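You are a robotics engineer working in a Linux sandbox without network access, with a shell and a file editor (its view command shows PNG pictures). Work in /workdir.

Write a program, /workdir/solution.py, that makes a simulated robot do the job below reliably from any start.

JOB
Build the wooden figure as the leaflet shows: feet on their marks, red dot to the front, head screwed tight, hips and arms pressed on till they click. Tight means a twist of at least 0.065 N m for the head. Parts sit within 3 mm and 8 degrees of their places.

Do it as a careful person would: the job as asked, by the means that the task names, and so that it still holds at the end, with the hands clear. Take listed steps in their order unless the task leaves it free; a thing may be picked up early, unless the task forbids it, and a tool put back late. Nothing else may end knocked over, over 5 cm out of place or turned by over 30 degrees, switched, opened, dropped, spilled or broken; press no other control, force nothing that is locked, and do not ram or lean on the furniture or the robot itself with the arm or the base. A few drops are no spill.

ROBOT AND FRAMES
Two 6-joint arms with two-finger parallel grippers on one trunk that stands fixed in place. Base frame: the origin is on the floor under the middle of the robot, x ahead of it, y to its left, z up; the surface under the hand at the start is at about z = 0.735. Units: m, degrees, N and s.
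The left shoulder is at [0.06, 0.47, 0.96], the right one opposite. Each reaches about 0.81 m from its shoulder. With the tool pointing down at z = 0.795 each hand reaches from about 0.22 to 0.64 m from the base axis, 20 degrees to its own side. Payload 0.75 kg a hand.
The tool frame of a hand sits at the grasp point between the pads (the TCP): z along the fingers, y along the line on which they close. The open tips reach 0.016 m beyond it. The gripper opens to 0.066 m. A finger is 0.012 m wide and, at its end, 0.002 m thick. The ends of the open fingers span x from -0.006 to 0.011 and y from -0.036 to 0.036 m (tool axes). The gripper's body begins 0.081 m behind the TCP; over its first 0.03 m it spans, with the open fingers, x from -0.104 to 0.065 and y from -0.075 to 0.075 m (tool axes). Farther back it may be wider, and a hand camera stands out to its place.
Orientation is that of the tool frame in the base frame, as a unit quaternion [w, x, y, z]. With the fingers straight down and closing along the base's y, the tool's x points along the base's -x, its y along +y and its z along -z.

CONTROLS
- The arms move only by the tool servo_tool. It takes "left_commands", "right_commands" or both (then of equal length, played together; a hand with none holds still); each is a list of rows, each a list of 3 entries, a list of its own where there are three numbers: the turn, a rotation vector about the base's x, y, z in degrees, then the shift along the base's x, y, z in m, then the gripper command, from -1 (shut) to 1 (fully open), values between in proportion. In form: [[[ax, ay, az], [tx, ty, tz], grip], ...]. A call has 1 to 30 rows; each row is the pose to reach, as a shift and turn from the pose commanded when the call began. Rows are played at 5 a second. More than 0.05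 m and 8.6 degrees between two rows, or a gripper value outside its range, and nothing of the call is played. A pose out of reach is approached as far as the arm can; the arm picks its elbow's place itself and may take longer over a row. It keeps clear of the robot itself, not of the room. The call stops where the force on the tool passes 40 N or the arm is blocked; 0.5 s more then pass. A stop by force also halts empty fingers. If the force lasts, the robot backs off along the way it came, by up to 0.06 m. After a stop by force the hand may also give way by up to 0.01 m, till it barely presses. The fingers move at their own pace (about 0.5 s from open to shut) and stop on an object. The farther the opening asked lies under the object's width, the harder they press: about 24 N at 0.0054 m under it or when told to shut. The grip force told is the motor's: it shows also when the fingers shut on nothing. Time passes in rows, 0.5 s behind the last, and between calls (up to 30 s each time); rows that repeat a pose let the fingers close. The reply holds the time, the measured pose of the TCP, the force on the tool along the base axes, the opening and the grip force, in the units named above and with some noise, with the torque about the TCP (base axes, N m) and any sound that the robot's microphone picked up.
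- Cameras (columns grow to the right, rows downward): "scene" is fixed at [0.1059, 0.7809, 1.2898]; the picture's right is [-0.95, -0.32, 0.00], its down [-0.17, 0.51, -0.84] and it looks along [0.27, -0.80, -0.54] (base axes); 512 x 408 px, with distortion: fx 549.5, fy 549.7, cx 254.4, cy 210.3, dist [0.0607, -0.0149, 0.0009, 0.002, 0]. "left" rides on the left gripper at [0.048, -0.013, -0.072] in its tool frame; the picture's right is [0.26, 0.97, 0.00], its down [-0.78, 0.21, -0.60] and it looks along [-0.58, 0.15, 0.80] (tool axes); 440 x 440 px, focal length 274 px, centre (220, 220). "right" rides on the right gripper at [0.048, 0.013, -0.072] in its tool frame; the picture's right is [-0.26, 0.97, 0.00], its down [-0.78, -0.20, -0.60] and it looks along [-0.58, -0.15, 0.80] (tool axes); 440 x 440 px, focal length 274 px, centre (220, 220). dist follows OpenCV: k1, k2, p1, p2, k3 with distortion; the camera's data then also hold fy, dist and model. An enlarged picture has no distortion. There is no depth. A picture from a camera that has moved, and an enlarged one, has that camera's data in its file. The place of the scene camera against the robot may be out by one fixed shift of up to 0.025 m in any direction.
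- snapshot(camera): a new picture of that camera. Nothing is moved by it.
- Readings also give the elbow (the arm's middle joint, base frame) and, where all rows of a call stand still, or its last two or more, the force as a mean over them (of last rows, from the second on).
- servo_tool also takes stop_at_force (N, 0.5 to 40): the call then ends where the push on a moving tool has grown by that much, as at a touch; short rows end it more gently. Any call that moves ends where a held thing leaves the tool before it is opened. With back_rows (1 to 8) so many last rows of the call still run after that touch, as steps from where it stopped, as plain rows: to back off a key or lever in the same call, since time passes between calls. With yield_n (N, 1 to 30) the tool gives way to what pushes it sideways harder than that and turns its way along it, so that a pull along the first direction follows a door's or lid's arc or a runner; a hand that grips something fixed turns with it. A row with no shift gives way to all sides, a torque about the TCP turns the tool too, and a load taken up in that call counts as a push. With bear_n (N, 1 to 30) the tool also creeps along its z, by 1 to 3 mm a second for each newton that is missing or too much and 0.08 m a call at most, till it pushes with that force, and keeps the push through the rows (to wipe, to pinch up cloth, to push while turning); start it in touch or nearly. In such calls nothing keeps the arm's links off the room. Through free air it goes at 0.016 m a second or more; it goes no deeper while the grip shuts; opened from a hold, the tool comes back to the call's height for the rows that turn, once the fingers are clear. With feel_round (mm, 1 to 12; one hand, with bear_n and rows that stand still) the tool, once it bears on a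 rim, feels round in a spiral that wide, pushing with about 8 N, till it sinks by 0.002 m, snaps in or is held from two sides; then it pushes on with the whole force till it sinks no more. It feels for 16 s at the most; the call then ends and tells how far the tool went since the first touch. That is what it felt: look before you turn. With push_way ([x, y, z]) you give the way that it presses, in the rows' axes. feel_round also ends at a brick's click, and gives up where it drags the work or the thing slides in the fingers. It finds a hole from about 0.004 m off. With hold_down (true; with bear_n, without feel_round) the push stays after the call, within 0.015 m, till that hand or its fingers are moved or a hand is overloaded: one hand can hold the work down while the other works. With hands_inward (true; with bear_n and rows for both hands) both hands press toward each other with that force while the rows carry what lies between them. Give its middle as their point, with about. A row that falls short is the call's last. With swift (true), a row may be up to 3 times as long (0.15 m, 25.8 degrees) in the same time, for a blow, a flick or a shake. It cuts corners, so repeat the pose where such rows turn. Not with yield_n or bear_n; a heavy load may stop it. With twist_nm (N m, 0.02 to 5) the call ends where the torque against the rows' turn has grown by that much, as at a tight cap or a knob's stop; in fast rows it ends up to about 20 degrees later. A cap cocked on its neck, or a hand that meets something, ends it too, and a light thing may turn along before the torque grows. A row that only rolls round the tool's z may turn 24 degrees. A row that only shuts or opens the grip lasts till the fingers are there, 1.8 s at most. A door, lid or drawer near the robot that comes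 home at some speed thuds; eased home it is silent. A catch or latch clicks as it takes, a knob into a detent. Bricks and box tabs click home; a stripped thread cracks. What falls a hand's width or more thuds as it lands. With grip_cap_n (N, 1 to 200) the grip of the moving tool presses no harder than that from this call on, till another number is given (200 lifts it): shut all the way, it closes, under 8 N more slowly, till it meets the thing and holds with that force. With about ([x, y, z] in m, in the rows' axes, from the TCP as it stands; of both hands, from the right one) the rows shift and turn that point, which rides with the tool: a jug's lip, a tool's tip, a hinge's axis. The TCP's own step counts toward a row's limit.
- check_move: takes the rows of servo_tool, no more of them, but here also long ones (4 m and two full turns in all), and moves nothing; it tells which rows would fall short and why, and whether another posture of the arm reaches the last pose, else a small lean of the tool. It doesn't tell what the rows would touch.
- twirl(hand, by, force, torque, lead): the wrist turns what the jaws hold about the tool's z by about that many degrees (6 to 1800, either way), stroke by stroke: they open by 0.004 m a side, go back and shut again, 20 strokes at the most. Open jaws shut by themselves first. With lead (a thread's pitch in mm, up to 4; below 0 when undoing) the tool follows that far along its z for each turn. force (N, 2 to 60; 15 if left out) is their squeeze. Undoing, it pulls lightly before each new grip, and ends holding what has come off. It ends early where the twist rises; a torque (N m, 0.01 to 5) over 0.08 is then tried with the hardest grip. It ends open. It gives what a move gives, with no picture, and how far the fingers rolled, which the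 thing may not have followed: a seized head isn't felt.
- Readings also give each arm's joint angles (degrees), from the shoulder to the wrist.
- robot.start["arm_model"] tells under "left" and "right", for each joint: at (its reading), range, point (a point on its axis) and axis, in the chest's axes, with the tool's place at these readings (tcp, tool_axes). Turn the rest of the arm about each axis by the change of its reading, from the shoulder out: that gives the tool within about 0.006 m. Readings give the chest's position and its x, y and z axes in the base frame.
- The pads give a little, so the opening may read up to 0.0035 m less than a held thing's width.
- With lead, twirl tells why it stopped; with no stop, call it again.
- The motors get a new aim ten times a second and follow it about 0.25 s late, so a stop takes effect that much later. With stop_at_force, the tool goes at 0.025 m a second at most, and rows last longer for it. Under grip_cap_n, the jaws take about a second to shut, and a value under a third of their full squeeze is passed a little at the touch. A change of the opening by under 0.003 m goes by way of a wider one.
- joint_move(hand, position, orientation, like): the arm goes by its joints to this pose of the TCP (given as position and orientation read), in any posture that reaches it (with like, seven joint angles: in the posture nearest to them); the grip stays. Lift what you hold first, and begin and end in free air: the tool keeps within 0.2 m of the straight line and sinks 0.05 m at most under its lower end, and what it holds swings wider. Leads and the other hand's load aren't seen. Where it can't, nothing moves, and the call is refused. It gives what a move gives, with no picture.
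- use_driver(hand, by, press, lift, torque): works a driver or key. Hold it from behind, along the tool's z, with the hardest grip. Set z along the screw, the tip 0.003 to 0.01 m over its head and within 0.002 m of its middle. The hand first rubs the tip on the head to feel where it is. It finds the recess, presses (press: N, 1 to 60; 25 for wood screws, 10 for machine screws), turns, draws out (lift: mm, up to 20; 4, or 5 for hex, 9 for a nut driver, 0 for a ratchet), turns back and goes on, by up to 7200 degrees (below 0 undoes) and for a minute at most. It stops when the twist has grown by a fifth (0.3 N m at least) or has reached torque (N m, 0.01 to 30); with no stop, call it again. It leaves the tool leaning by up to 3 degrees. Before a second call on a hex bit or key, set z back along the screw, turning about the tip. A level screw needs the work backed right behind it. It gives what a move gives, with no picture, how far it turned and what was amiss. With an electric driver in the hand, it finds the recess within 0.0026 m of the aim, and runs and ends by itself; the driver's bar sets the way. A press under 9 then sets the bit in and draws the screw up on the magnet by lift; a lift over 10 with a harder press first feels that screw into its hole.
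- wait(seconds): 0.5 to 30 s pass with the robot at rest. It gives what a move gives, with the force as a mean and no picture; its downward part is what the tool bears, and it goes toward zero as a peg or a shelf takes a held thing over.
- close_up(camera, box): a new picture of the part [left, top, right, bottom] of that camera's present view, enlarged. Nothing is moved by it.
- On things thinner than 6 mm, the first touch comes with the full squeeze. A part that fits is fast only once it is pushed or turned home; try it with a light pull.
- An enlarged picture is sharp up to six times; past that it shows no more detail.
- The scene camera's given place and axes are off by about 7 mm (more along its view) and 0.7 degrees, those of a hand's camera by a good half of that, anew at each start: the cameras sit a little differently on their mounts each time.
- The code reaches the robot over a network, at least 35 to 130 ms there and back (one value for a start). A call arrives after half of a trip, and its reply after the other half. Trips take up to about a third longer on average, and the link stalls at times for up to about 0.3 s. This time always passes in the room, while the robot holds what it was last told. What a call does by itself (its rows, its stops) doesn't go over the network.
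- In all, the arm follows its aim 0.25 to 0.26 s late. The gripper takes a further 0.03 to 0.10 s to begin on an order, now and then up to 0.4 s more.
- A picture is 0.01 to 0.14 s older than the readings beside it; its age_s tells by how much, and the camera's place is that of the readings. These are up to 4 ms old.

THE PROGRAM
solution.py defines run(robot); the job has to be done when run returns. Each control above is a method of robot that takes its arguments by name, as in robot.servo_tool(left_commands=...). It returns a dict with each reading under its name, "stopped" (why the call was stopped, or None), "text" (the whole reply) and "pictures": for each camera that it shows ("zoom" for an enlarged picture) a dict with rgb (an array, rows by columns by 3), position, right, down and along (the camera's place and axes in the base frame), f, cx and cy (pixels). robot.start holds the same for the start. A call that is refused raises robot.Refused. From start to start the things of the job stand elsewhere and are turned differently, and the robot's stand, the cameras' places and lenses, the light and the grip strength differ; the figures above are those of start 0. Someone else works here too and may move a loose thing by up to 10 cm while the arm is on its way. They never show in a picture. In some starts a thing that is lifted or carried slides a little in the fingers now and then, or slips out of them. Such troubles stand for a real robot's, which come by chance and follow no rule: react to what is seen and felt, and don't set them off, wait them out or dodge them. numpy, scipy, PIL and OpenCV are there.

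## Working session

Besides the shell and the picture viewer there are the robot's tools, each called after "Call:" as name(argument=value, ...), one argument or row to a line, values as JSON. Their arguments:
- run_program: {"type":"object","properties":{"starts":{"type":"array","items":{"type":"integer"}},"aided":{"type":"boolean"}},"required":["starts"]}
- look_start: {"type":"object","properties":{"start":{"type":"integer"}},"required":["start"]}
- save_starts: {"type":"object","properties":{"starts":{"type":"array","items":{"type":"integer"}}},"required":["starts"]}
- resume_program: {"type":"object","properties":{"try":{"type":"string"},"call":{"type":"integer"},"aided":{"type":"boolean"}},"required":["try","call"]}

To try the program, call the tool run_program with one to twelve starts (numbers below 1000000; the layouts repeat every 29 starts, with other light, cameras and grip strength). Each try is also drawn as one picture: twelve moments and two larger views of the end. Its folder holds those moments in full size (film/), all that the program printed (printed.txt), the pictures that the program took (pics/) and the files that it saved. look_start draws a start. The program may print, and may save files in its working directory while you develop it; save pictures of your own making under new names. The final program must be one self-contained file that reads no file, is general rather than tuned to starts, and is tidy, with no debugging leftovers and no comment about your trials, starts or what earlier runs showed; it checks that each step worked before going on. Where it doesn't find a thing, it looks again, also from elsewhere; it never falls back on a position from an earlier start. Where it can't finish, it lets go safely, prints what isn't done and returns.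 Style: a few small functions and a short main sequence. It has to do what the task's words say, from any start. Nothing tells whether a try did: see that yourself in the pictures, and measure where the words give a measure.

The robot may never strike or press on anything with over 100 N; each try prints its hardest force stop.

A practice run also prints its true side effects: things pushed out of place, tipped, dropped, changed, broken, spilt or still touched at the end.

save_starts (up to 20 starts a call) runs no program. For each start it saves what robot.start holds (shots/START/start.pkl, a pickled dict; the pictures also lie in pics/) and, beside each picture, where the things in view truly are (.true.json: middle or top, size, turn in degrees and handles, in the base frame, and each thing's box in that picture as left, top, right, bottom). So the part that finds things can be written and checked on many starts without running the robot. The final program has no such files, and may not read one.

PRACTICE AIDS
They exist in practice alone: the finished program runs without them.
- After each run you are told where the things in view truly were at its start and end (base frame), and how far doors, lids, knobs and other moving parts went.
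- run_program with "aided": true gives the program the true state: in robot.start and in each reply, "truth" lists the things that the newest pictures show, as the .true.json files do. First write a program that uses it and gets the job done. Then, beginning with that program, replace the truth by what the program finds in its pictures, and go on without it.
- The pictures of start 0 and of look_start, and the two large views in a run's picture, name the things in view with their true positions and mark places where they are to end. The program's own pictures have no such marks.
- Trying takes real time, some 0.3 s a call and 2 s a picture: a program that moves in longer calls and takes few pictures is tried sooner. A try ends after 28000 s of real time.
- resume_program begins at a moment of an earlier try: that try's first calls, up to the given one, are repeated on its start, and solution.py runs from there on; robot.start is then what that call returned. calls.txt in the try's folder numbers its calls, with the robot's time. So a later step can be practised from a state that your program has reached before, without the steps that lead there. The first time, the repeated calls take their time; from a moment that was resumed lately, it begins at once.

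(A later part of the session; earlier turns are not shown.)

```bash
cd /workdir; cat src/d_hand.py src/e_world.py
```

```text
# ---------------------------------------------------------------- the robot

FULL_OPENING = 0.066
BACKLASH = rad([0.15, 0.65, 0.3, 0.05, 0.05, 0.05])
PLAIN_FINGERS = [untraced(finger) for finger in FINGERS]


class Trouble(Exception):
    """A step has not worked, but another attempt may."""


class Rig:
    """The robot with its two hands, its newest readings and the number of clicks it has heard."""

    def __init__(self, robot):
        self.robot, self.readings, self.clicks = robot, dict(robot.start), 0
        self.hands = [Hand(self, side) for side in SIDE]

    def call(self, control, **arguments):
        try:
            reply = getattr(self.robot, control)(**arguments)
        except self.robot.Refused as refusal:
            raise Trouble(f"{control} was refused: {refusal}")
        self.readings.update(reply)
        self.clicks += bool(re.search("heard:.*(snap|click)", reply["text"]))
        return reply


class Hand:
    """One arm. Poses are true ones: the readings corrected by the calibration."""

    def __init__(self, rig, side):
        self.rig, self.side = rig, side
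        self.offsets, self.stand, self.mount = np.zeros(6), np.eye(4), camera_mount(side)
        self.cast, self.lag, self.grip = np.array([0.1, 0.0]), np.zeros(6), 1.0
        self.held, self.hold, self.command = None, None, self.reading

    def read(self, name):
        return self.rig.readings[f"{self.side}_{name}"]

    @property
    def other(self):
        return self.rig.hands[self is self.rig.hands[0]]

    @property
    def opening(self):
        return self.read("grip_width")

    @property
    def reading(self):
        T = shift(*self.read("position"))
        T[:3, :3] = Rotation.from_quat(np.roll(self.read("orientation"), -1)).as_matrix()
        return T

    @property
    def q(self):
        return joints(self.side, self.reading)[0]

    @property
    def tool(self):
        return self.tool_at(self.q)

    def tool_at(self, q):
        return self.stand @ links(self.side, q + self.offsets)[2]

    def solve(self, T):
        return joints(self.side, inv(self.stand) @ T, self.offsets)

    def rows(self, aims):
        """Rows of servo_tool that lead from the present joint angles through the aims."""
        lead = wrap(joints(self.side, self.command)[0] - self.q)
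        return [gap(self.command, T) for T in links(self.side, np.asarray(aims) + lead)[2]]

    def servo(self, rows, **options):
        commands = [[deg(row[:3]).tolist(), row[3:].tolist(), self.grip] for row in rows]
        reply = self.rig.call("servo_tool", **{self.side + "_commands": commands}, **options)
        self.command = self.reading if reply["stopped"] else nudge(self.command, rows[-1])
        return reply

    def take_command(self):
        """Commands the pose that is read, so that the commanded pose is known from here on."""
        self.command = self.reading
        self.rig.call("joint_move", hand=self.side, position=list(self.read("position")),
                      orientation=list(self.read("orientation")), like=list(self.read("joint angles")))

    def roll(self, angle, step, **options):
        """Turns the last joint alone by the angle, so many degrees a row."""
        angles = np.linspace(0, angle, int(abs(angle) / rad(step)) + 2)[1:]
        return self.servo([np.r_[self.command[:3, 2] * a, 0, 0, 0] for a in np.r_[angles, angle, angle]], **options)

    def spaced(self, corners, step, angle):
        """Joint angles along straight joint moves through the corners, in steps of limited size."""
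        path = []
        for a, b in itertools.pairwise(corners):
            T = links(self.side, np.linspace(a, b, 7))[2]
            far = norm(np.diff(T[:, :3, 3], axis=0), axis=1).max() * 6 / step
            wide = max(norm(turn_of(T[1:] @ inv(T[:-1])), axis=1).max() * 6, abs(b - a).max() / 1.5) / rad(angle)
            path += list(np.linspace(a, b, int(max(far, wide)) + 2)[1:])

    def play(self, path, touching=False):
        """Follows joint angles, leading each joint by the play that its friction causes."""
        while len(path):
            part, path = path[:24], path[24:]
            start, lag, aims = self.q, self.lag, [self.q]
            for q, step in zip(part, np.diff(np.vstack([start, part]), axis=0)):
                lag = np.clip(lag + 5 * step, -BACKLASH, BACKLASH)
                aims.append(q + lag - self.lag)
            aims = self.spaced(aims, 0.046, 8)[:29]
            reply = self.servo(self.rows(np.vstack([aims, aims[-1]])))
            self.lag = self.lag + aims[-1] - self.q
            if not touching or reply["stopped"]:
                self.lag = np.clip(self.lag, -BACKLASH, BACKLASH)
            if reply["stopped"]:
                raise Trouble(f"the {self.side} hand was stopped: {reply['stopped']}")

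    def line(self, goal, step=0.012, touching=False):
        """Moves the tool straight to a pose."""
        start = self.tool
        way = gap(start, goal)
        count = int(max(norm(way[3:]) / step, norm(way[:3]) / (8 * step))) + 1
        path, room = self.solve(np.array([nudge(start, way * k / count) for k in range(1, count + 1)]))
        if room.min() < -rad(4) or abs(np.diff(np.vstack([self.q, path]), axis=0)).max() > 1:
            raise Trouble(f"the {self.side} hand cannot reach that far")
        self.play(path, touching)

    def settle(self, goal, within=0.001, attempts=4):
        """Repeats small corrections till the tool rests near the pose; gives the distance that is left."""
        for attempt in range(attempts + 1):
            miss = gap(self.tool, goal)
            miss = np.hypot(norm(miss[3:]), 0.05 * norm(miss[:3]))
            if miss < within or attempt == attempts:
                return miss
            self.line(goal)

    def open_to(self, width, **options):
        self.grip = float(np.clip(2 * width / FULL_OPENING - 1, -1, 1))
        self.servo(np.zeros((4, 6)), **options)

    def gripper(self, T, fingers=PLAIN_FINGERS):
        """The (shape, pose) of the fingers of this hand with its tool at T."""
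        return [(shape, T @ shift(0, s * self.opening / 2, 0)) for shape, s in zip(fingers, (1, -1))]

    def look(self, point=None, radius=0.0):
        """A picture of the whole view, or one enlarged to the ball of that radius about a point."""
        if point is None:
            reply = self.rig.call("snapshot", camera=self.side)
        else:
            X = apply(inv(self.tool @ self.mount), point)
            half = float(np.clip(274 * radius / max(X[2], 0.01), 37, 220))
            u, v = np.clip(220 + 274 * X[:2] / max(X[2], 0.01), half, 440 - half).tolist()
            reply = self.rig.call("close_up", camera=self.side, box=[u - half, v - half, u + half, v + half])
        picture = next(iter(reply["pictures"].values()))
        camera = self.tool @ self.mount
        if point is None:
            self.cast = colour_cast(picture["rgb"])
        other = self.other.gripper(self.other.tool, FINGERS) + [(GRIPPER_BODY, self.other.tool)]
        return View(picture, camera, self.cast, self.gripper(inv(self.mount)), other)

    def aimed(self, point, turns, distance, dip=0.0):
        """Tool poses with the given turns whose camera sees the point so many degrees off the fingertips."""
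        sight = np.stack([0 * dip, -np.sin(rad(dip)), np.cos(rad(dip))], -1) * np.asarray(distance)[..., None]
        return placed(turns, point - (turns[..., :3, :3] @ apply(self.mount, sight)[..., None])[..., 0])


# ---------------------------------------------------------------- the table top, and moving clear of it

def gripper_balls():
    """Balls (x, y, z, radius, side of the finger that carries it) which fill a shut gripper, in m."""
    balls = []
    for z, s in itertools.product((14.5, 11, 6, 0, -8, -18, -30, -45, -60), (1, -1)):
        t = (16 - z) / 42
        r = max(1.5, 1.2 + 7.3 * t)
        balls += [(x, s * (0.7 + 11.7 * t), z, r, s) for x in np.linspace(0.8 * r - 1.3 - 15.5 * t, 8.9 + 9.2 * t - 0.8 * r, 3)]
    balls += [(x, y, -93, 23, 0) for x in (-16, 16) for y in np.linspace(-62, 62, 5)]
    balls += [(x, 0, -118, 35, 0) for x in (-82, -50)] + [(52, y, -82, 23, 0) for y in (-13, 13)]
    balls += [(0, 0, z, 46, 0) for z in (-130, -165, -200)]
    return np.array(balls) * [0.001, 0.001, 0.001, 0.001, 1]


STAND = (0.175, 0.845)
BALLS = gripper_balls()
BALL_SKIN = unit(ball(1)[::3])


def arm_balls(hand, q, opening):
    """Centres and radii of balls that fill the gripper and the forearm at the joint angles q (n x 6)."""
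    elbow, wrist, tool = (hand.stand @ T for T in links(hand.side, q + hand.offsets))
    centres = apply(tool, BALLS[:, :3] + np.outer(BALLS[:, 4], [0, opening / 2, 0]))
    forearm = np.linspace(wrist[:, :3, 3], elbow[:, :3, 3], 6, axis=1)[:, 1:]
    return np.concatenate([centres, forearm], 1), np.r_[BALLS[:, 3], [0.045] * 5]


class Thing:
    def __init__(self, name, pose):
        self.name, self.pose, self.shape = name, pose, SHAPES[name]

    @property
    def skin(self):
        return apply(self.pose, skin_of(self.shape))

    @property
    def middle(self):
        points = self.skin
        return (points.min(0) + points.max(0)) / 2


class Room:
    """What a hand has to keep clear of: points of things, the table and the robot's own stand."""

    def __init__(self, points):
        self.tree = cKDTree(np.vstack(points + [[0, 0, 0]]))

    def distance(self, points, limit=0.08, lift=0.0):
        near = np.minimum(self.tree.query(points, distance_upper_bound=limit)[0], limit)
        stand = norm(np.maximum(points[..., ::2] - STAND, 0), axis=-1)
        column = np.hypot(norm(abs(points[..., :2]) - [0.06, 0.47], axis=-1), np.maximum(points[..., 2] - 0.97, 0))
        floor = points[..., 2] - TABLE
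        return np.min([near, floor + lift * (floor > 0.0019), stand, column - 0.06], 0)

    def clearance(self, hand, q, opening, load=None, lift=0.0):
        """The least gap at each of the joint angles q; load holds points that ride on the tool."""
        centres, radii = arm_balls(hand, q, opening)
        small = radii < 0.012
        gaps = [(self.distance(centres[:, pick], limit, lift * (pick is small)) - radii[pick]).min(1)
                for pick, limit in ((small, 0.04), (~small, 0.075))]
        if load is not None:
            gaps.append(self.distance(apply(hand.tool_at(q), load), 0.03).min(1))
        return np.min(gaps, 0)


def arm_skin(hand, q, opening, margin=0.012):
    centres, radii = arm_balls(hand, np.reshape(q, (-1, 6)), opening)
    return thinned((centres[:, :, None] + (radii[:, None, None] + margin) * BALL_SKIN).reshape(-1, 3), 0.008)


# A part, what it goes onto, its place in the figure (mm), and how far it slides down from the tip that it meets.
Step = namedtuple("Step", "name support place slide")
STEPS = [Step("shin", "base", (13, 0, 0), 123.5), Step("shin", "base", (-13, 0, 0), 123.5),
         Step("thigh", "base", (13, 0, 56), 67.5), Step("thigh", "base", (-13, 0, 56), 67.5),
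         Step("hips", "base", (0, 0, 112), 11.5), Step("waist", "hips", (0, 0, 140), 75),
         Step("chest", "hips", (0, 0, 154), 61), Step("neck", "hips", (0, 0, 196), 19), Step("head", "hips", (0, 0, 207), 8),
         Step("hanging arm", "chest", (36, 0, 188), 9.6), Step("waving arm", "chest", (-36, 0, 188), 9.6)]
SLACK = np.array([0.006, 0.006, 0.035, 0.0004, 0.0004, 0.0004, 0.008, 0.008, 0.06, 0.0003, 0.0003, 0.0004])


def frames_of(base, slack):
    """The figure's frame as the base, the hips and the chest carry it, given the slack of the last two."""
    hips = base @ shift(0, 0, 0.118) @ twist(slack[:6]) @ shift(0, 0, -0.118)
    return {"base": base, "hips": hips, "chest": hips @ shift(0, 0, 0.175) @ twist(slack[6:]) @ shift(0, 0, -0.175)}


class World:
    """The base's pose, the steps that are done on it, the loose parts, and points of everything else."""

    def __init__(self):
        self.base, self.slack, self.done, self.loose = None, np.zeros(12), [], []
        x, y = (a.ravel() for a in np.mgrid[0.2:0.8:0.012, -0.4:0.6:0.012])
        self.fixed = np.c_[x, y, np.clip(0.88 + 1.6 * (x - 0.5) + 0.9 * np.maximum(-0.2 - y, 0), 0.88, 1.02)]

    def bodies(self, base, slack):
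        """The (shape, pose) of the base and the parts on it; the neck has too much play to be traced."""
        frames = frames_of(base, slack)
        return [(SHAPES["base"], base)] + [
            ((BACKGROUND if step.name == "neck" else SHAPES)[step.name],
             frames.get(step.name, frames[step.support]) @ shift(*np.array(step.place) / 1000)) for step in self.done]

    @property
    def figure(self):
        if self.base is None:
            return []
        names = ["base"] + [step.name for step in self.done]
        return [Thing(name, pose) for name, (_, pose) in zip(names, self.bodies(self.base, self.slack))]

    def built_shape(self):
        """The lumps of the parts on the base, in the base's frame."""
        return [Lump(apply(pose, lump.points) * 1000, lump.kind, lump.traced)
                for shape, pose in self.bodies(np.eye(4), self.slack)[1:] for lump in shape]

    def seat(self, step):
        return frames_of(self.base, self.slack)[step.support] @ shift(*np.array(step.place) / 1000)

    def tip(self, step):
        return apply(self.seat(step), UP * (step.slide - 8.6 * step.name.endswith("arm")) / 1000)

    def room(self, without=(), hand=None):
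        """The obstacles but for some things; with a hand, its other hand is one of them."""
        points = [self.fixed] + [thing.skin for thing in self.figure + self.loose if thing not in without]
        return Room(points + ([arm_skin(hand.other, hand.other.q, hand.other.opening)] if hand else []))

    def background(self, without=()):
        return [(BACKGROUND[thing.name], thing.pose) for thing in self.figure + self.loose if thing not in without]


def level(base):
    """The base's pose as it stands flat on the table."""
    return shift(*base[:2, 3], DISC) @ spin(2, heading(base[:, 0]))


def load_of(thing, hold):
    """Sparse points of a thing in the frame of the tool that holds it."""
    return thinned(apply(hold, skin_of(thing.shape)), 0.007)


def home(hand):
    return placed(tool_turn(25 * SIDE[hand.side], 10), [0.3, -0.38 * SIDE[hand.side], 1.08])


def detours(hand, T):
    """Joint angles of the pose T itself and of poses above it, behind it and nearer to the shoulder."""
    inward = unit((shoulder(hand.side) - T[:3, 3]) * [1, 1, 0])
    ways = [height * UP - back * T[:3, 2] + near * inward for height, back, near in [
        (0, 0, 0), (0.05, 0, 0), (0.02, 0.05, 0), (0.11, 0, 0), (0.08, 0.04, 0.04), (0.18, 0, 0.03), (0.24, 0, 0.08)]]
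    q, room = hand.solve(placed(T, T[:3, 3] + np.array(ways)))
    return [q[0]] + list(q[1:][room[1:] > 0])


def route(hand, room, start, goal, margin=0.02):
    """The shortest of a few joint paths that keeps the margin, save near its ends, or None."""
    load = load_of(hand.held, hand.hold) if hand.held else None
    first, last = (detours(hand, hand.tool_at(q)) for q in (start, goal))
    rest = hand.solve(home(hand))[0]
    choices = [[start, a, *middle, b, goal] for a in first for b in last for middle in ([], [rest], [(a + b + rest) / 3])]
    choices.sort(key=lambda c: (abs(np.diff(c, axis=0)) * [3, 3, 2, 1, 1, 0.7]).max(1).sum())
    ends = np.array([start, goal])
    at_ends, places = room.clearance(hand, ends, hand.opening, load), hand.tool_at(ends)[:, :3, 3]
    checked = {}

    def clear(a, b):
        key = a.tobytes() + b.tobytes()
        if key not in checked:
            q = hand.spaced([a, b], 0.014, 5)
            away = norm(hand.tool_at(q)[:, None, :3, 3] - places, axis=2)
            needed = np.minimum(margin, (np.minimum(at_ends, 0.012) - 0.002 + 0.2 * away).min(1))
            checked[key] = (room.clearance(hand, q, hand.opening, load) > needed).all()
        return checked[key]

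    for corners in choices:
        corners = [corners[0]] + [b for a, b in itertools.pairwise(corners) if abs(a - b).max() > 1e-3]
        if all(clear(a, b) for a, b in itertools.pairwise(corners)):
            return hand.spaced(corners + [goal], 0.028, 6)


def travel(world, hand, goal, within=0.004):
    """Takes a hand to a pose along a free path; the other hand makes way where it has to."""
    q, reach = hand.solve(goal)
    if reach < -rad(3):
        raise Trouble(f"a place is out of the {hand.side} hand's reach")
    path = route(hand, world.room([hand.held], hand), hand.q, q)
    if path is None:
        travel_home(world, hand.other)
        path = route(hand, world.room([hand.held], hand), hand.q, q)
    if path is None:
        path = route(hand, world.room([hand.held], hand), hand.q, q, 0.008)
    if path is None:
        raise Trouble(f"there is no free path for the {hand.side} hand")
    hand.play(path)
    if hand.settle(goal, within) > within + 0.008:
        raise Trouble(f"the {hand.side} hand did not get to its place")


def travel_home(world, hand):
    if norm(gap(hand.tool, home(hand))[3:]) < 0.05:
        return
    for margin in (0.02, 0.008, 0.0):
        path = route(hand, world.room([hand.held], hand), hand.q, hand.solve(home(hand))[0], margin)
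        if path is not None:
            return hand.play(path)
    raise Trouble(f"the {hand.side} hand has no free way back")
```

```bash
cd /workdir; cat src/f_calibrate.py src/g_survey.py src/g_xidentify.py
```

```text
# ---------------------------------------------------------------- finding the base and calibrating the arms on it

def plane(low, high, cell, height):
    """The places of a level grid's cells; rows run along x and columns along y."""
    x, y = np.mgrid[low[0]:high[0]:cell, low[1]:high[1]:cell]
    return np.stack([x, y, 0 * x + height], -1)


def best_match(image, places, pattern, yaws):
    """The score and the level pose at which a square pattern agrees best with an image of the places."""
    found = []
    for yaw in yaws:
        turn = cv2.getRotationMatrix2D(((len(pattern) - 1) / 2,) * 2, float(yaw), 1)
        kernel = cv2.warpAffine(pattern.astype(np.float32), turn, pattern.shape)
        score = cv2.filter2D(image.astype(np.float32), -1, kernel, borderType=cv2.BORDER_CONSTANT)
        found.append((score.max(), placed(spin(2, rad(yaw)), places.reshape(-1, 3)[score.argmax()])))
    return max(found, key=lambda f: f[0])


def disc_candidates(view):
    """Places on the table where the picture shows something like a brown disc, best first."""
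    places = plane((0.06, -0.31), (0.78, 0.41), 0.004, DISC - 0.006)
    brown = 0.4 + sample(view.classes("brown")[..., 0] - np.float32(0.4) * ~view.masked, view.pixels(places))
    r = np.hypot(*np.mgrid[-21:22, -21:22]) * 4
    inside, around = r < 54, (r > 70) & (r < 82)
    score = cv2.filter2D(brown, -1, inside / inside.sum() - 0.7 * around / around.sum())
    peaks = (score == cv2.dilate(score, np.ones((21, 21), np.uint8))) & (score > 0.35)
    return places[peaks][np.argsort(-score[peaks])[:4]] + 0.006 * UP


def marks_pose(view, centre):
    """The level pose of the base near the centre that best explains the white marks, up to a half turn."""
    pale = view.rgb.min(2).astype(np.float32)
    lines = cv2.morphologyEx(np.log(pale + 10), cv2.MORPH_TOPHAT, np.ones((9, 9), np.uint8))
    lines = np.minimum(lines, 0.6) * cv2.blur(view.classes("brown"), (13, 13))
    places, pattern = plane(centre - 0.06, centre + 0.06, 0.001, DISC), np.zeros((71, 71), np.float32)
    marks = skin_of(SHAPES["base"][:2]).reshape(2, -1, 3) - [0, 0.0091, 0]
    cv2.polylines(pattern, np.rint(marks[..., 1::-1] * 1000 + 35).astype(np.int32), True, 1)
    pattern = cv2.GaussianBlur(pattern, (0, 0), 1.0) - cv2.GaussianBlur(pattern, (0, 0), 4.0)
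    return best_match(sample(cv2.GaussianBlur(lines, (0, 0), 1.5), view.pixels(places)), places, pattern, range(0, 180, 6))[1]


def sight_base(view, centre, built):
    """The base's pose as one picture shows it, with the information of that fit; None if it is not there."""
    marks, best = marks_pose(view, centre), (0.0, None)
    for turn in (0, np.pi):
        guess = marks @ spin(2, turn) @ shift(0, -0.0091, 0)
        for shape, reaches in ((SHAPES["base"][:4] + untraced(built), [0.005, 0.004, 0.003, 0.002]),
                               (SHAPES["base"] + built, [0.004, 0.003, 0.001, 0.0005])):
            result = fit([view], lambda x: [view.bodies([(shape, nudge(guess, x))])], [0.08] * 3 + [0.01] * 3, reaches)
            guess = nudge(guess, result.x)
        good, total = result.support[0][0]
        if total > 80 and good / total > max(best[0], 0.6):
            best = good / total, (guess, result.information)
    return best[1]


def find_base(world, hand, expected=None):
    """Searches the hand's present view for the base; gives its pose and the information of the fit."""
    centres = [] if expected is None else [expected]
    for search in range(2):
        for centre in centres:
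            sighting = sight_base(hand.look(centre + 0.035 * UP, 0.105), centre, world.built_shape())
            if sighting:
                return sighting
        centres = [] if search else disc_candidates(hand.look())


def calibrate_camera(hand):
    """Finds how the camera sits on the gripper from the outline of the open fingers."""
    view = hand.look()
    nominal = camera_mount(hand.side)
    result = fit([view], lambda x: [hand.gripper(inv(nudge(nominal, x)), FINGERS)], [0.008] * 3 + [0.005] * 3,
                 [0.01, 0.008, 0.006, 0.004, 0.003, 0.002, 0.001, 0.0005])
    hand.mount = nudge(nominal, result.x)
    return hand.mount, np.linalg.cholesky(result.information).T


Sighting = namedtuple("Sighting", "hand q seen weights epoch")
ERROR_SPREAD = np.r_[rad([1.5, 1.2, 1.0, 3.5, 3.0, 3.5]), [0.002] * 2, 0.0001, [0.002] * 3]


def fit_arms(hands, mounts, sightings):
    """Adjusts joint offsets, stands and camera mounts to the sightings; gives base poses and misfits."""
    epochs = sorted({s.epoch for s in sightings})
    last = {s.epoch: s.hand.tool_at(s.q) @ s.hand.mount @ s.seen for s in sightings}
    flat = {e: level(T) for e, T in last.items()}

    def adopt(x):
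        for hand, (mount, _), errors in zip(hands, mounts, x[:36].reshape(2, 18)):
            known = errors[:12] * ERROR_SPREAD
            hand.offsets, hand.mount = known[:6], nudge(mount, errors[12:] * 0.003)
            hand.stand = nudge(shift(*shoulder(hand.side)), known[6:]) @ shift(*-shoulder(hand.side))
        return {e: nudge(flat[e], np.array([0, 0, *p, 0]) * 0.01) for e, p in zip(epochs, x[36:].reshape(-1, 3))}

    def misfits(bases):
        return np.array([s.weights @ gap(bases[s.epoch], s.hand.tool_at(s.q) @ s.hand.mount @ s.seen) for s in sightings])

    def residuals(x):
        errors = x[:36].reshape(2, 18)
        cameras = [0.7 * weights @ e[12:] * 0.003 for (_, weights), e in zip(mounts, errors)]
        return np.r_[misfits(adopt(x)).ravel(), errors[:, :12].ravel(), np.ravel(cameras)]

    bases = adopt(least_squares(residuals, np.zeros(36 + 3 * len(epochs)), loss="soft_l1", f_scale=2, max_nfev=12).x)
    return bases[epochs[-1]], norm(misfits(bases), axis=1)


def sighting_of(hand, found, epoch):
    pose, information = found
    spread = 2 * inv(information) + np.diag(np.r_[rad([0.2] * 3), [0.0006] * 3] ** 2)
    return Sighting(hand, hand.q, inv(hand.tool @ hand.mount) @ pose, np.linalg.cholesky(inv(spread)).T, epoch)


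def grid(*axes):
    return np.array(list(itertools.product(*axes)), float).T


def varied_views(world, hand, point, count):
    """Poses that see a point with the arm in postures as different as may be, in a handy order."""
    azimuth, lean, roll, distance, dip = grid(heading(point - shoulder(hand.side)) * 180 / np.pi + np.array([-45, 0, 45]),
                                              (-25, -5, 15, 32), (-65, 0, 65), (0.25, 0.32), (6, 18))
    poses = hand.aimed(point, tool_turn(azimuth, lean, roll), distance, dip)
    q, reach = hand.solve(poses)
    good = (reach > rad(10)) & (world.room([], hand).clearance(hand, q, FULL_OPENING) > 0.025)
    poses, q, chosen = poses[good], q[good] * [2, 2, 2, 1, 1.5, 0.7], []
    while len(chosen) < min(count, len(q)):
        others = q[chosen] if chosen else q.mean(0)[None]
        chosen.append(norm(q[:, None] - others, axis=2).min(1).argmax())
    return poses[sorted(chosen, key=lambda k: q[k, 5])]


def search_base(world, hands):
    """Looks over the table from one place after another till the base is seen."""
    for x, y, hand in [(x, y, hand) for x, y in ((0.4, 0.05), (0.3, 0.0), (0.5, 0.1), (0.4, 0.2), (0.4, -0.1)) for hand in hands]:
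        pose = hand.aimed(np.array([x, y, TABLE]), tool_turn(35 * SIDE[hand.side], 5), 0.37, 10.0)
        if hand.solve(pose)[1] > 0:
            travel(world, hand, pose, 0.02)
            found = find_base(world, hand)
            if found:
                return hand, found
            travel_home(world, hand)
    raise Trouble("the base is nowhere to be seen")


def calibrate(world, hands):
    """Learns each arm's errors by looking at the base from many sides."""
    for hand in hands:
        hand.take_command()
    mounts = [calibrate_camera(hand) for hand in hands]
    first, found = search_base(world, hands)
    sightings = [sighting_of(first, found, 0)]
    base, _ = fit_arms(hands, mounts, sightings)
    for hand in (first, first.other):
        travel_home(world, hand.other)
        for pose in varied_views(world, hand, base[:3, 3] + 0.02 * UP, 7):
            travel(world, hand, pose, 0.02)
            found = find_base(world, hand, base[:3, 3])
            if found:
                sightings.append(sighting_of(hand, found, sightings[-1].epoch))
                base, misfits = fit_arms(hands, mounts, sightings)
                if misfits.max() > 9:
                    sightings[-1] = sightings[-1]._replace(epoch=sightings[-1].epoch + 1)
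                    base, misfits = fit_arms(hands, mounts, sightings)
    if min(sum(s.hand is hand for s in sightings) for hand in hands) < 4:
        raise Trouble("the base was seen too seldom to calibrate the arms")
    world.base = base


# ---------------------------------------------------------------- surveying the table

CELL = 0.003
MAP = plane((0.15, -0.45), (0.9, 0.7), CELL, TABLE)


def covering_views(world, hands, points, count):
    """(hand, pose, points shown from a new side) for views that show the points from as many sides as may be."""
    options, sights = [], []
    for hand in hands:
        azimuth, lean, roll, distance = RANDOM.uniform((-40, -30, -50, 0.22), (130, 30, 50, 0.34), (1500, 4)).T
        poses = hand.aimed(RANDOM.choice(points, 1500), tool_turn(azimuth * SIDE[hand.side], lean, roll), distance, 14.0)
        q, reach = hand.solve(poses)
        poses, q = poses[reach > rad(10)], q[reach > rad(10)]
        poses = poses[world.room().clearance(hand, q, FULL_OPENING) > 0.025]
        eyes, X = (poses @ hand.mount)[:, None, :3, 3] - points, apply(inv(poses @ hand.mount), points)
        u, v = X[..., 0] / X[..., 2], X[..., 1] / X[..., 2]
        shown = (X[..., 2] > 0) & (abs(u) < np.clip(0.36 - 0.25 * v, 0, 0.7) + 0.4 * (v < -0.2)) & (abs(v) < 0.68)
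        over_stand = -eyes[..., 0] * (STAND[1] - points[:, 2]) < eyes[..., 2] * (points[:, 0] - STAND[0])
        worth = shown * over_stand * np.minimum(0.35 / norm(X, axis=2), 1) ** 2
        options += [(hand, pose) for pose in poses]
        sights.append(np.dstack([unit(eyes), worth]).astype(np.float32))
    sights, chosen = np.concatenate(sights), []
    novelty, seen = np.ones(sights.shape[:2]), np.zeros(len(points))
    while len(chosen) < min(count, len(options)) and seen.min() < 4.5:
        k = (sights[..., 3] * novelty / (1 + seen) ** 2).sum(1).argmax()
        new = (sights[k, :, 3] * novelty[k] > 0.3) & (seen < 4.5)
        novelty[:, new] = np.minimum(novelty, norm(sights[..., :3] - sights[k, :, :3], axis=2) / 0.7)[:, new]
        seen += sights[k, :, 3] * new
        chosen.append((*options[k], points[new]))
    return sorted(chosen, key=lambda option: (option[0].side, option[0].solve(option[1])[0][5]))


def visit(world, posts):
    """Takes the hands to their posts one after the other, and yields each hand and its points there."""
    for hand, pose, points in posts:
        travel_home(world, hand.other)
        if hand.opening < FULL_OPENING - 0.003:
            hand.open_to(FULL_OPENING)
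        travel(world, hand, pose, 0.02)
        yield hand, points


def votes(views, places):
    """In how many views each place looks like wood, table, board, paper and cloth."""
    return np.moveaxis(sum(sample(view.layers, view.pixels(places)) / np.float32(100) for view in views), -1, 0)


def rectangle(half, x, y):
    """A pattern in the map's cells that fills the ranges x and y."""
    u, v = np.mgrid[-half:half + 1, -half:half + 1] * CELL
    return soft(np.minimum(u - x[0], x[1] - u) / CELL) * soft(np.minimum(v - y[0], y[1] - v) / CELL)


def under(points):
    """The cells of the map under the convex hull of the points."""
    mask = np.zeros(MAP.shape[:2], np.uint8)
    paint(mask, (points - MAP[0, 0])[:, 1::-1] / CELL)
    return mask > 0


def map_table(world, views):
    """Finds the leaflet, the boards and the cloth, and with them the height of the ground on which parts can be."""
    wood, blue, brown, paper, cloth = votes(views, MAP)
    pattern = rectangle(80, (-0.015, 0.03), (-0.225, 0.225)) - 2 * rectangle(80, (0, 0.03), (-0.21, 0.21))
    leaflet = best_match((blue - paper) / (blue + paper + brown + 1), MAP, pattern, range(-90, 91))[1]
    covered = under(apply(leaflet, LEAFLET.points)) | ndimage.binary_closing(cloth > 0.7 + 4 * (blue + brown) + wood, iterations=5)
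    table = ndimage.binary_opening(blue > 1 + paper, iterations=6)
    ground = np.where(under(apply(world.base, SHAPES["base"][3].points)), DISC, TABLE)
    points, places = [thinned(apply(leaflet, LEAFLET.skin), 0.005)], MAP + (BOARD - TABLE) * UP
    _, blue, brown, paper, _ = votes(views, places)
    for shape in BOARDS:
        a, b, _ = shape[0].points.max(0)
        pattern = 2 * rectangle(45, (-a, a), (-b, b)) - rectangle(45, (-a - 0.02, a + 0.02), (-b - 0.02, b + 0.02))
        pose = best_match((brown - blue) / (brown + blue + paper + 1) * (ground == TABLE), places, pattern,
                          deg(heading(leaflet[:, 0])) + np.arange(-135, -45, 2))[1]
        ground[under(apply(pose, shape[0].points))] = BOARD
        points.append(apply(pose, skin_of(shape)))
    for places in (MAP[::2, ::2] + height * UP for height in np.arange(0.004, 0.085, 0.007)):
        _, blue, brown, paper, cloth = votes(views, places)
        points.append(places[cloth > 0.7 + 4 * (blue + brown + paper)])
    free = ndimage.binary_erosion(under(MAP[table | (ground > TABLE)]) & ~covered, iterations=2)
    world.fixed, world.ground = np.vstack(points), np.where(free, ground, np.nan)


def wooden_spots(world, views):
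    """The places on the ground at which something wooden rests that is not yet known."""
    places, found = np.dstack([MAP[..., :2], np.nan_to_num(world.ground)]), np.zeros(MAP.shape[:2], bool)
    known = cKDTree(np.vstack([thing.skin for thing in world.figure[1:] + world.loose] + [[0, 0, 0]]))
    for height in (0.006, 0.022, 0.036):
        wood, blue, brown, paper, cloth = votes(views, places + height * UP)
        wooden = (wood > 1.7 + 2 * blue + brown + 0.5 * (paper + cloth)) & np.isfinite(world.ground)
        wooden[wooden] = known.query(places[wooden] + height * UP)[0] > 0.008 + 0.4 * height
        found |= ndimage.binary_opening(wooden, np.ones((2, 2)))
    labels, count = ndimage.label(ndimage.binary_dilation(found, iterations=2), np.ones((3, 3)))
    spots = []
    for group in (found & (labels == k + 1) for k in range(count)):
        cores, count = ndimage.label(ndimage.binary_erosion(group, iterations=3))
        spots += [places[cells].mean(0) for cells in ([cores == k + 1 for k in range(count)] if count > 1 else [group])]
    return np.reshape(spots, (-1, 3))


# ---------------------------------------------------------------- telling which part rests where, and how

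COMPASS = np.float32(rings([(0, 1)], count=16)[:, :2])


@cache
def key_points(name):
    """The middle of a part's wood, and about it: its outermost points, points all over it, and points on its metal."""
    wood, metal = (np.vstack([lump.skin for lump in SHAPES[name] if lump.kind == kind] + [np.zeros((0, 3))])
                   for kind in ("wood", "metal"))
    groups = thinned(wood[(wood @ ball(1).T).argmax(0)], 0.002), thinned(wood, 0.012), thinned(metal, 0.012)
    return wood.mean(0), *(np.float32(points - wood.mean(0)) for points in groups)


def likeness(images, name, poses):
    """How well a part with its middle at each of the poses explains the wood and the thin things in the pictures."""
    score = 0
    for view, wood, thin, blur in images:
        corners, skin, metal = (view.project(apply(np.float32(inv(view.camera) @ poses), points)) for points in key_points(name)[1:])
        rim = np.take_along_axis(corners, (COMPASS @ np.float32(corners).transpose(0, 2, 1)).argmax(2)[..., None], 1)
        score += (sample(wood, rim - blur * COMPASS) - sample(wood, rim + blur * COMPASS)).mean(1) + 0.5 * sample(wood, skin).mean(1)
        score += sample(thin, metal).mean(1) if metal.size else 0
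    return score


def guesses(views, spot, names):
    """For each kind of part the pose at a spot that looks likeliest, bred from random ones."""
    scales, stages = [view.f / norm(view.camera[:3, 3] - spot) for view in views], []
    thins = [soft(cv2.absdiff(view.rgb, cv2.medianBlur(view.rgb, int(0.016 * scale) | 1)).max(2) / 25 - 0.8) * ~view.masked
             for view, scale in zip(views, scales)]
    for size, keep in ((0.004, 40), (0.003, 30), (0.002, 20), (0.0015, 12), (0.001, 8), (0.001, 1)):
        stages.append((size, keep, [(view, *(cv2.GaussianBlur(np.float32(image), (0, 0), size * scale)
                                             for image in (view.woodenness / 100, thin)), size * scale)
                                    for view, thin, scale in zip(views, thins, scales)]))
    for name in names:
        middle, corners, _, metal = key_points(name)
        tilt = RANDOM.choice([0, 20, 40, 60, 90, 90, 90, 180], 1000)
        poses = spin(2, RANDOM.uniform(0, 7, 1000)) @ spin(0, rad(tilt)) @ spin(2, RANDOM.integers(0, 12, 1000) * np.pi / 6)
        lift = np.outer(-apply(poses, corners)[..., 2].min(1), UP)
        poses = placed(poses, spot + lift + RANDOM.normal(0, [0.004, 0.004, 0], (1000, 3)))
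        for size, keep, images in stages:
            best = poses[np.argsort(-likeness(images, name, poses))[:keep]]
            steps = RANDOM.normal(0, [size / 4 / np.vstack([corners, metal]).std()] * 3 + [size / 2] * 3, (240, 6))
            poses = np.array([*best, *map(nudge, itertools.cycle(best), steps)])
        yield Thing(name, best[0] @ shift(*-middle))


def pivoted(thing, turn):
    """The same part, turned about the middle of its wood; the turn is given in its own axes."""
    middle = shift(*key_points(thing.name)[0])
    return Thing(thing.name, thing.pose @ middle @ turn @ inv(middle))


def flipped(thing, axis):
    return pivoted(thing, spin(axis, np.pi))


def explained(views, thing):
    """The area of wood, less that of other things, which a part covers in the pictures."""
    total = 0.0
    for view in views:
        mask = np.zeros(view.size[::-1], np.uint8)
        for lump in thing.shape:
            if lump.kind == "wood":
                paint(mask, view.pixels(apply(thing.pose, lump.points)))
        total += view.woodenness[mask > 0].sum() * (norm(view.camera[:3, 3] - thing.middle) / view.f) ** 2
    return total


def share(support):
    """The share of an outline that was found in the pictures."""
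    good, total = np.sum(support, 0)
    return good / max(total, 25)


def refine(world, views, thing, spread, reaches):
    """Fits a part's pose to pictures, which may each be shifted a little; gives the share of its outline found."""
    centre, around = shift(*thing.middle), world.background([thing])

    def moved(x):
        return nudge(centre, x) @ inv(centre) @ thing.pose

    def scene(x):
        things = [(thing.shape, moved(x))] + around
        return [view.bodies(things, view.camera @ shift(*slip, 0)) for view, slip in zip(views, x[6:].reshape(-1, 2))]

    result = fit(views, scene, np.r_[spread, [0.001 if views[1:] else 1e-6] * 2 * len(views)], reaches)
    thing.pose = moved(result.x)
    return share([support[0] for support in result.support])


def dot_evidence(views, chest):
    """Above 0 where the pictures show the red dot on the chest's front, below 0 where they show that it is not."""
    patch, seen = apply(chest.pose, box((-0.002, 0, 0.002), (0.0145,), (0.0245, 0.0267, 0.029))), [0.0]
    for view in views:
        if unit(view.camera[:3, 3] - patch[4]) @ chest.pose[:3, 1] > 0.3 and view.sees(patch[4]):
            seen.append(sample(view.classes("red", "wood"), view.pixels(patch[None])).mean((0, 1)) @ [3, -1])
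    return sum(seen)


def rested(world, thing):
    """The part stood exactly upright on the ground, if it is nearly so."""
    if thing.name in ("waist", "neck") and thing.pose[2, 2] < 0:
        thing = flipped(thing, 0)
    floor = min((TABLE, BOARD, DISC), key=lambda height: abs(height - thing.pose[2, 3]))
    if thing.pose[2, 2] > np.cos(rad(4 if thing.name in ("shin", "thigh", "hips") else 7)) and abs(floor - thing.pose[2, 3]) < 0.004:
        thing.pose = shift(*thing.pose[:2, 3], floor) @ spin(2, heading(thing.pose[:, 0]))
    return thing


def identify(world, views, spot, names):
    """The part that suits a spot best, and the share of its outline that is found."""
    found = {}

    def trial(thing):
        if max(found.values(), default=0) < 0.68:
            found[thing] = refine(world, views, thing, [0.15] * 3 + [0.004] * 3, [0.006, 0.004, 0.003, 0.002, 0.001, 0.0007])

    for guess in sorted(guesses(views, spot, names), key=lambda thing: -explained(views, thing))[:3]:
        for axis in {"head": [0], "thigh": [0], "hips": [0], "chest": [0, 1]}.get(guess.name, []):
            trial(flipped(guess, axis))
        trial(guess)
    for _ in range(10 * (max(found.values()) > 0.15)):
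        thing = max(found, key=found.get)
        trial(pivoted(thing, twist(np.r_[RANDOM.normal(0, 0.011 / np.ptp(thing.skin, axis=0).max(), 3), 0, 0, 0])))
    thing, score = max(found.items(), key=lambda item: item[1])
    if thing.name == "chest":
        evidence = dot_evidence(views, thing) - dot_evidence(views, flipped(thing, 2))
        thing, score = thing if evidence > 0 else flipped(thing, 2), score * (abs(evidence) > 0.6)
        thing.ev=evidence
    return rested(world, thing), score


def close_views(views, spot):
    """One picture from each of the places that show a spot best."""
    views = sorted((view for view in views if view.sees(spot + 0.01 * UP)), key=lambda view: norm(view.pixels(spot + 0.025 * UP) - view.size / 2))
    return [view for k, view in enumerate(views) if all(norm(view.camera - other.camera) > 0.01 for other in views[:k])][:6]


def missing_parts(world):
    names = [step.name for step in STEPS[len(world.done):]]
    for thing in world.loose:
        names.remove(thing.name)
    return names


def adopt_parts(world, views, spots):
    """Adds to the loose parts those missing ones that the pictures show at the spots."""
    names = sorted(set(missing_parts(world)))
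    found = [identify(world, shown, spot, names) for spot in spots if len(shown := close_views(views, spot)) > 1]
    for thing, score in sorted(found, key=lambda f: -f[1]):
        thing.score=score
        apart = all(np.median(cKDTree(other.skin).query(thing.skin)[0]) > 0.006 for other in world.loose)
        if score > (0.33 if thing.name == "chest" else 0.45) and apart and thing.name in missing_parts(world):
            world.loose.append(thing)


def survey(world, hands):
    """Finds the things on the table and every part that is not yet on the figure."""
    world.loose, wide, close = [], [], []
    for attempt in range(4):
        if attempt != 1:
            area = plane((0.2, -0.32), (0.67, 0.43), 0.04, TABLE).reshape(-1, 3)
            wide += [hand.look() for hand, _ in visit(world, covering_views(world, hands, area, 6 if attempt else 11))]
        map_table(world, wide)
        spots, fixed = wooden_spots(world, wide), world.fixed
        world.fixed = np.vstack([fixed] + [spots + height * UP for height in np.arange(0, 0.11, 0.01)])
        for hand, points in visit(world, covering_views(world, hands, spots + 0.025 * UP, 12) if len(spots) else []):
            wide.append(hand.look())
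            close += [hand.look(point, 0.06) for point in points]
        adopt_parts(world, close, spots)
        if not missing_parts(world):
            return map_table(world, wide)
    raise Trouble(f"these parts are nowhere to be seen: {', '.join(missing_parts(world))}")
```

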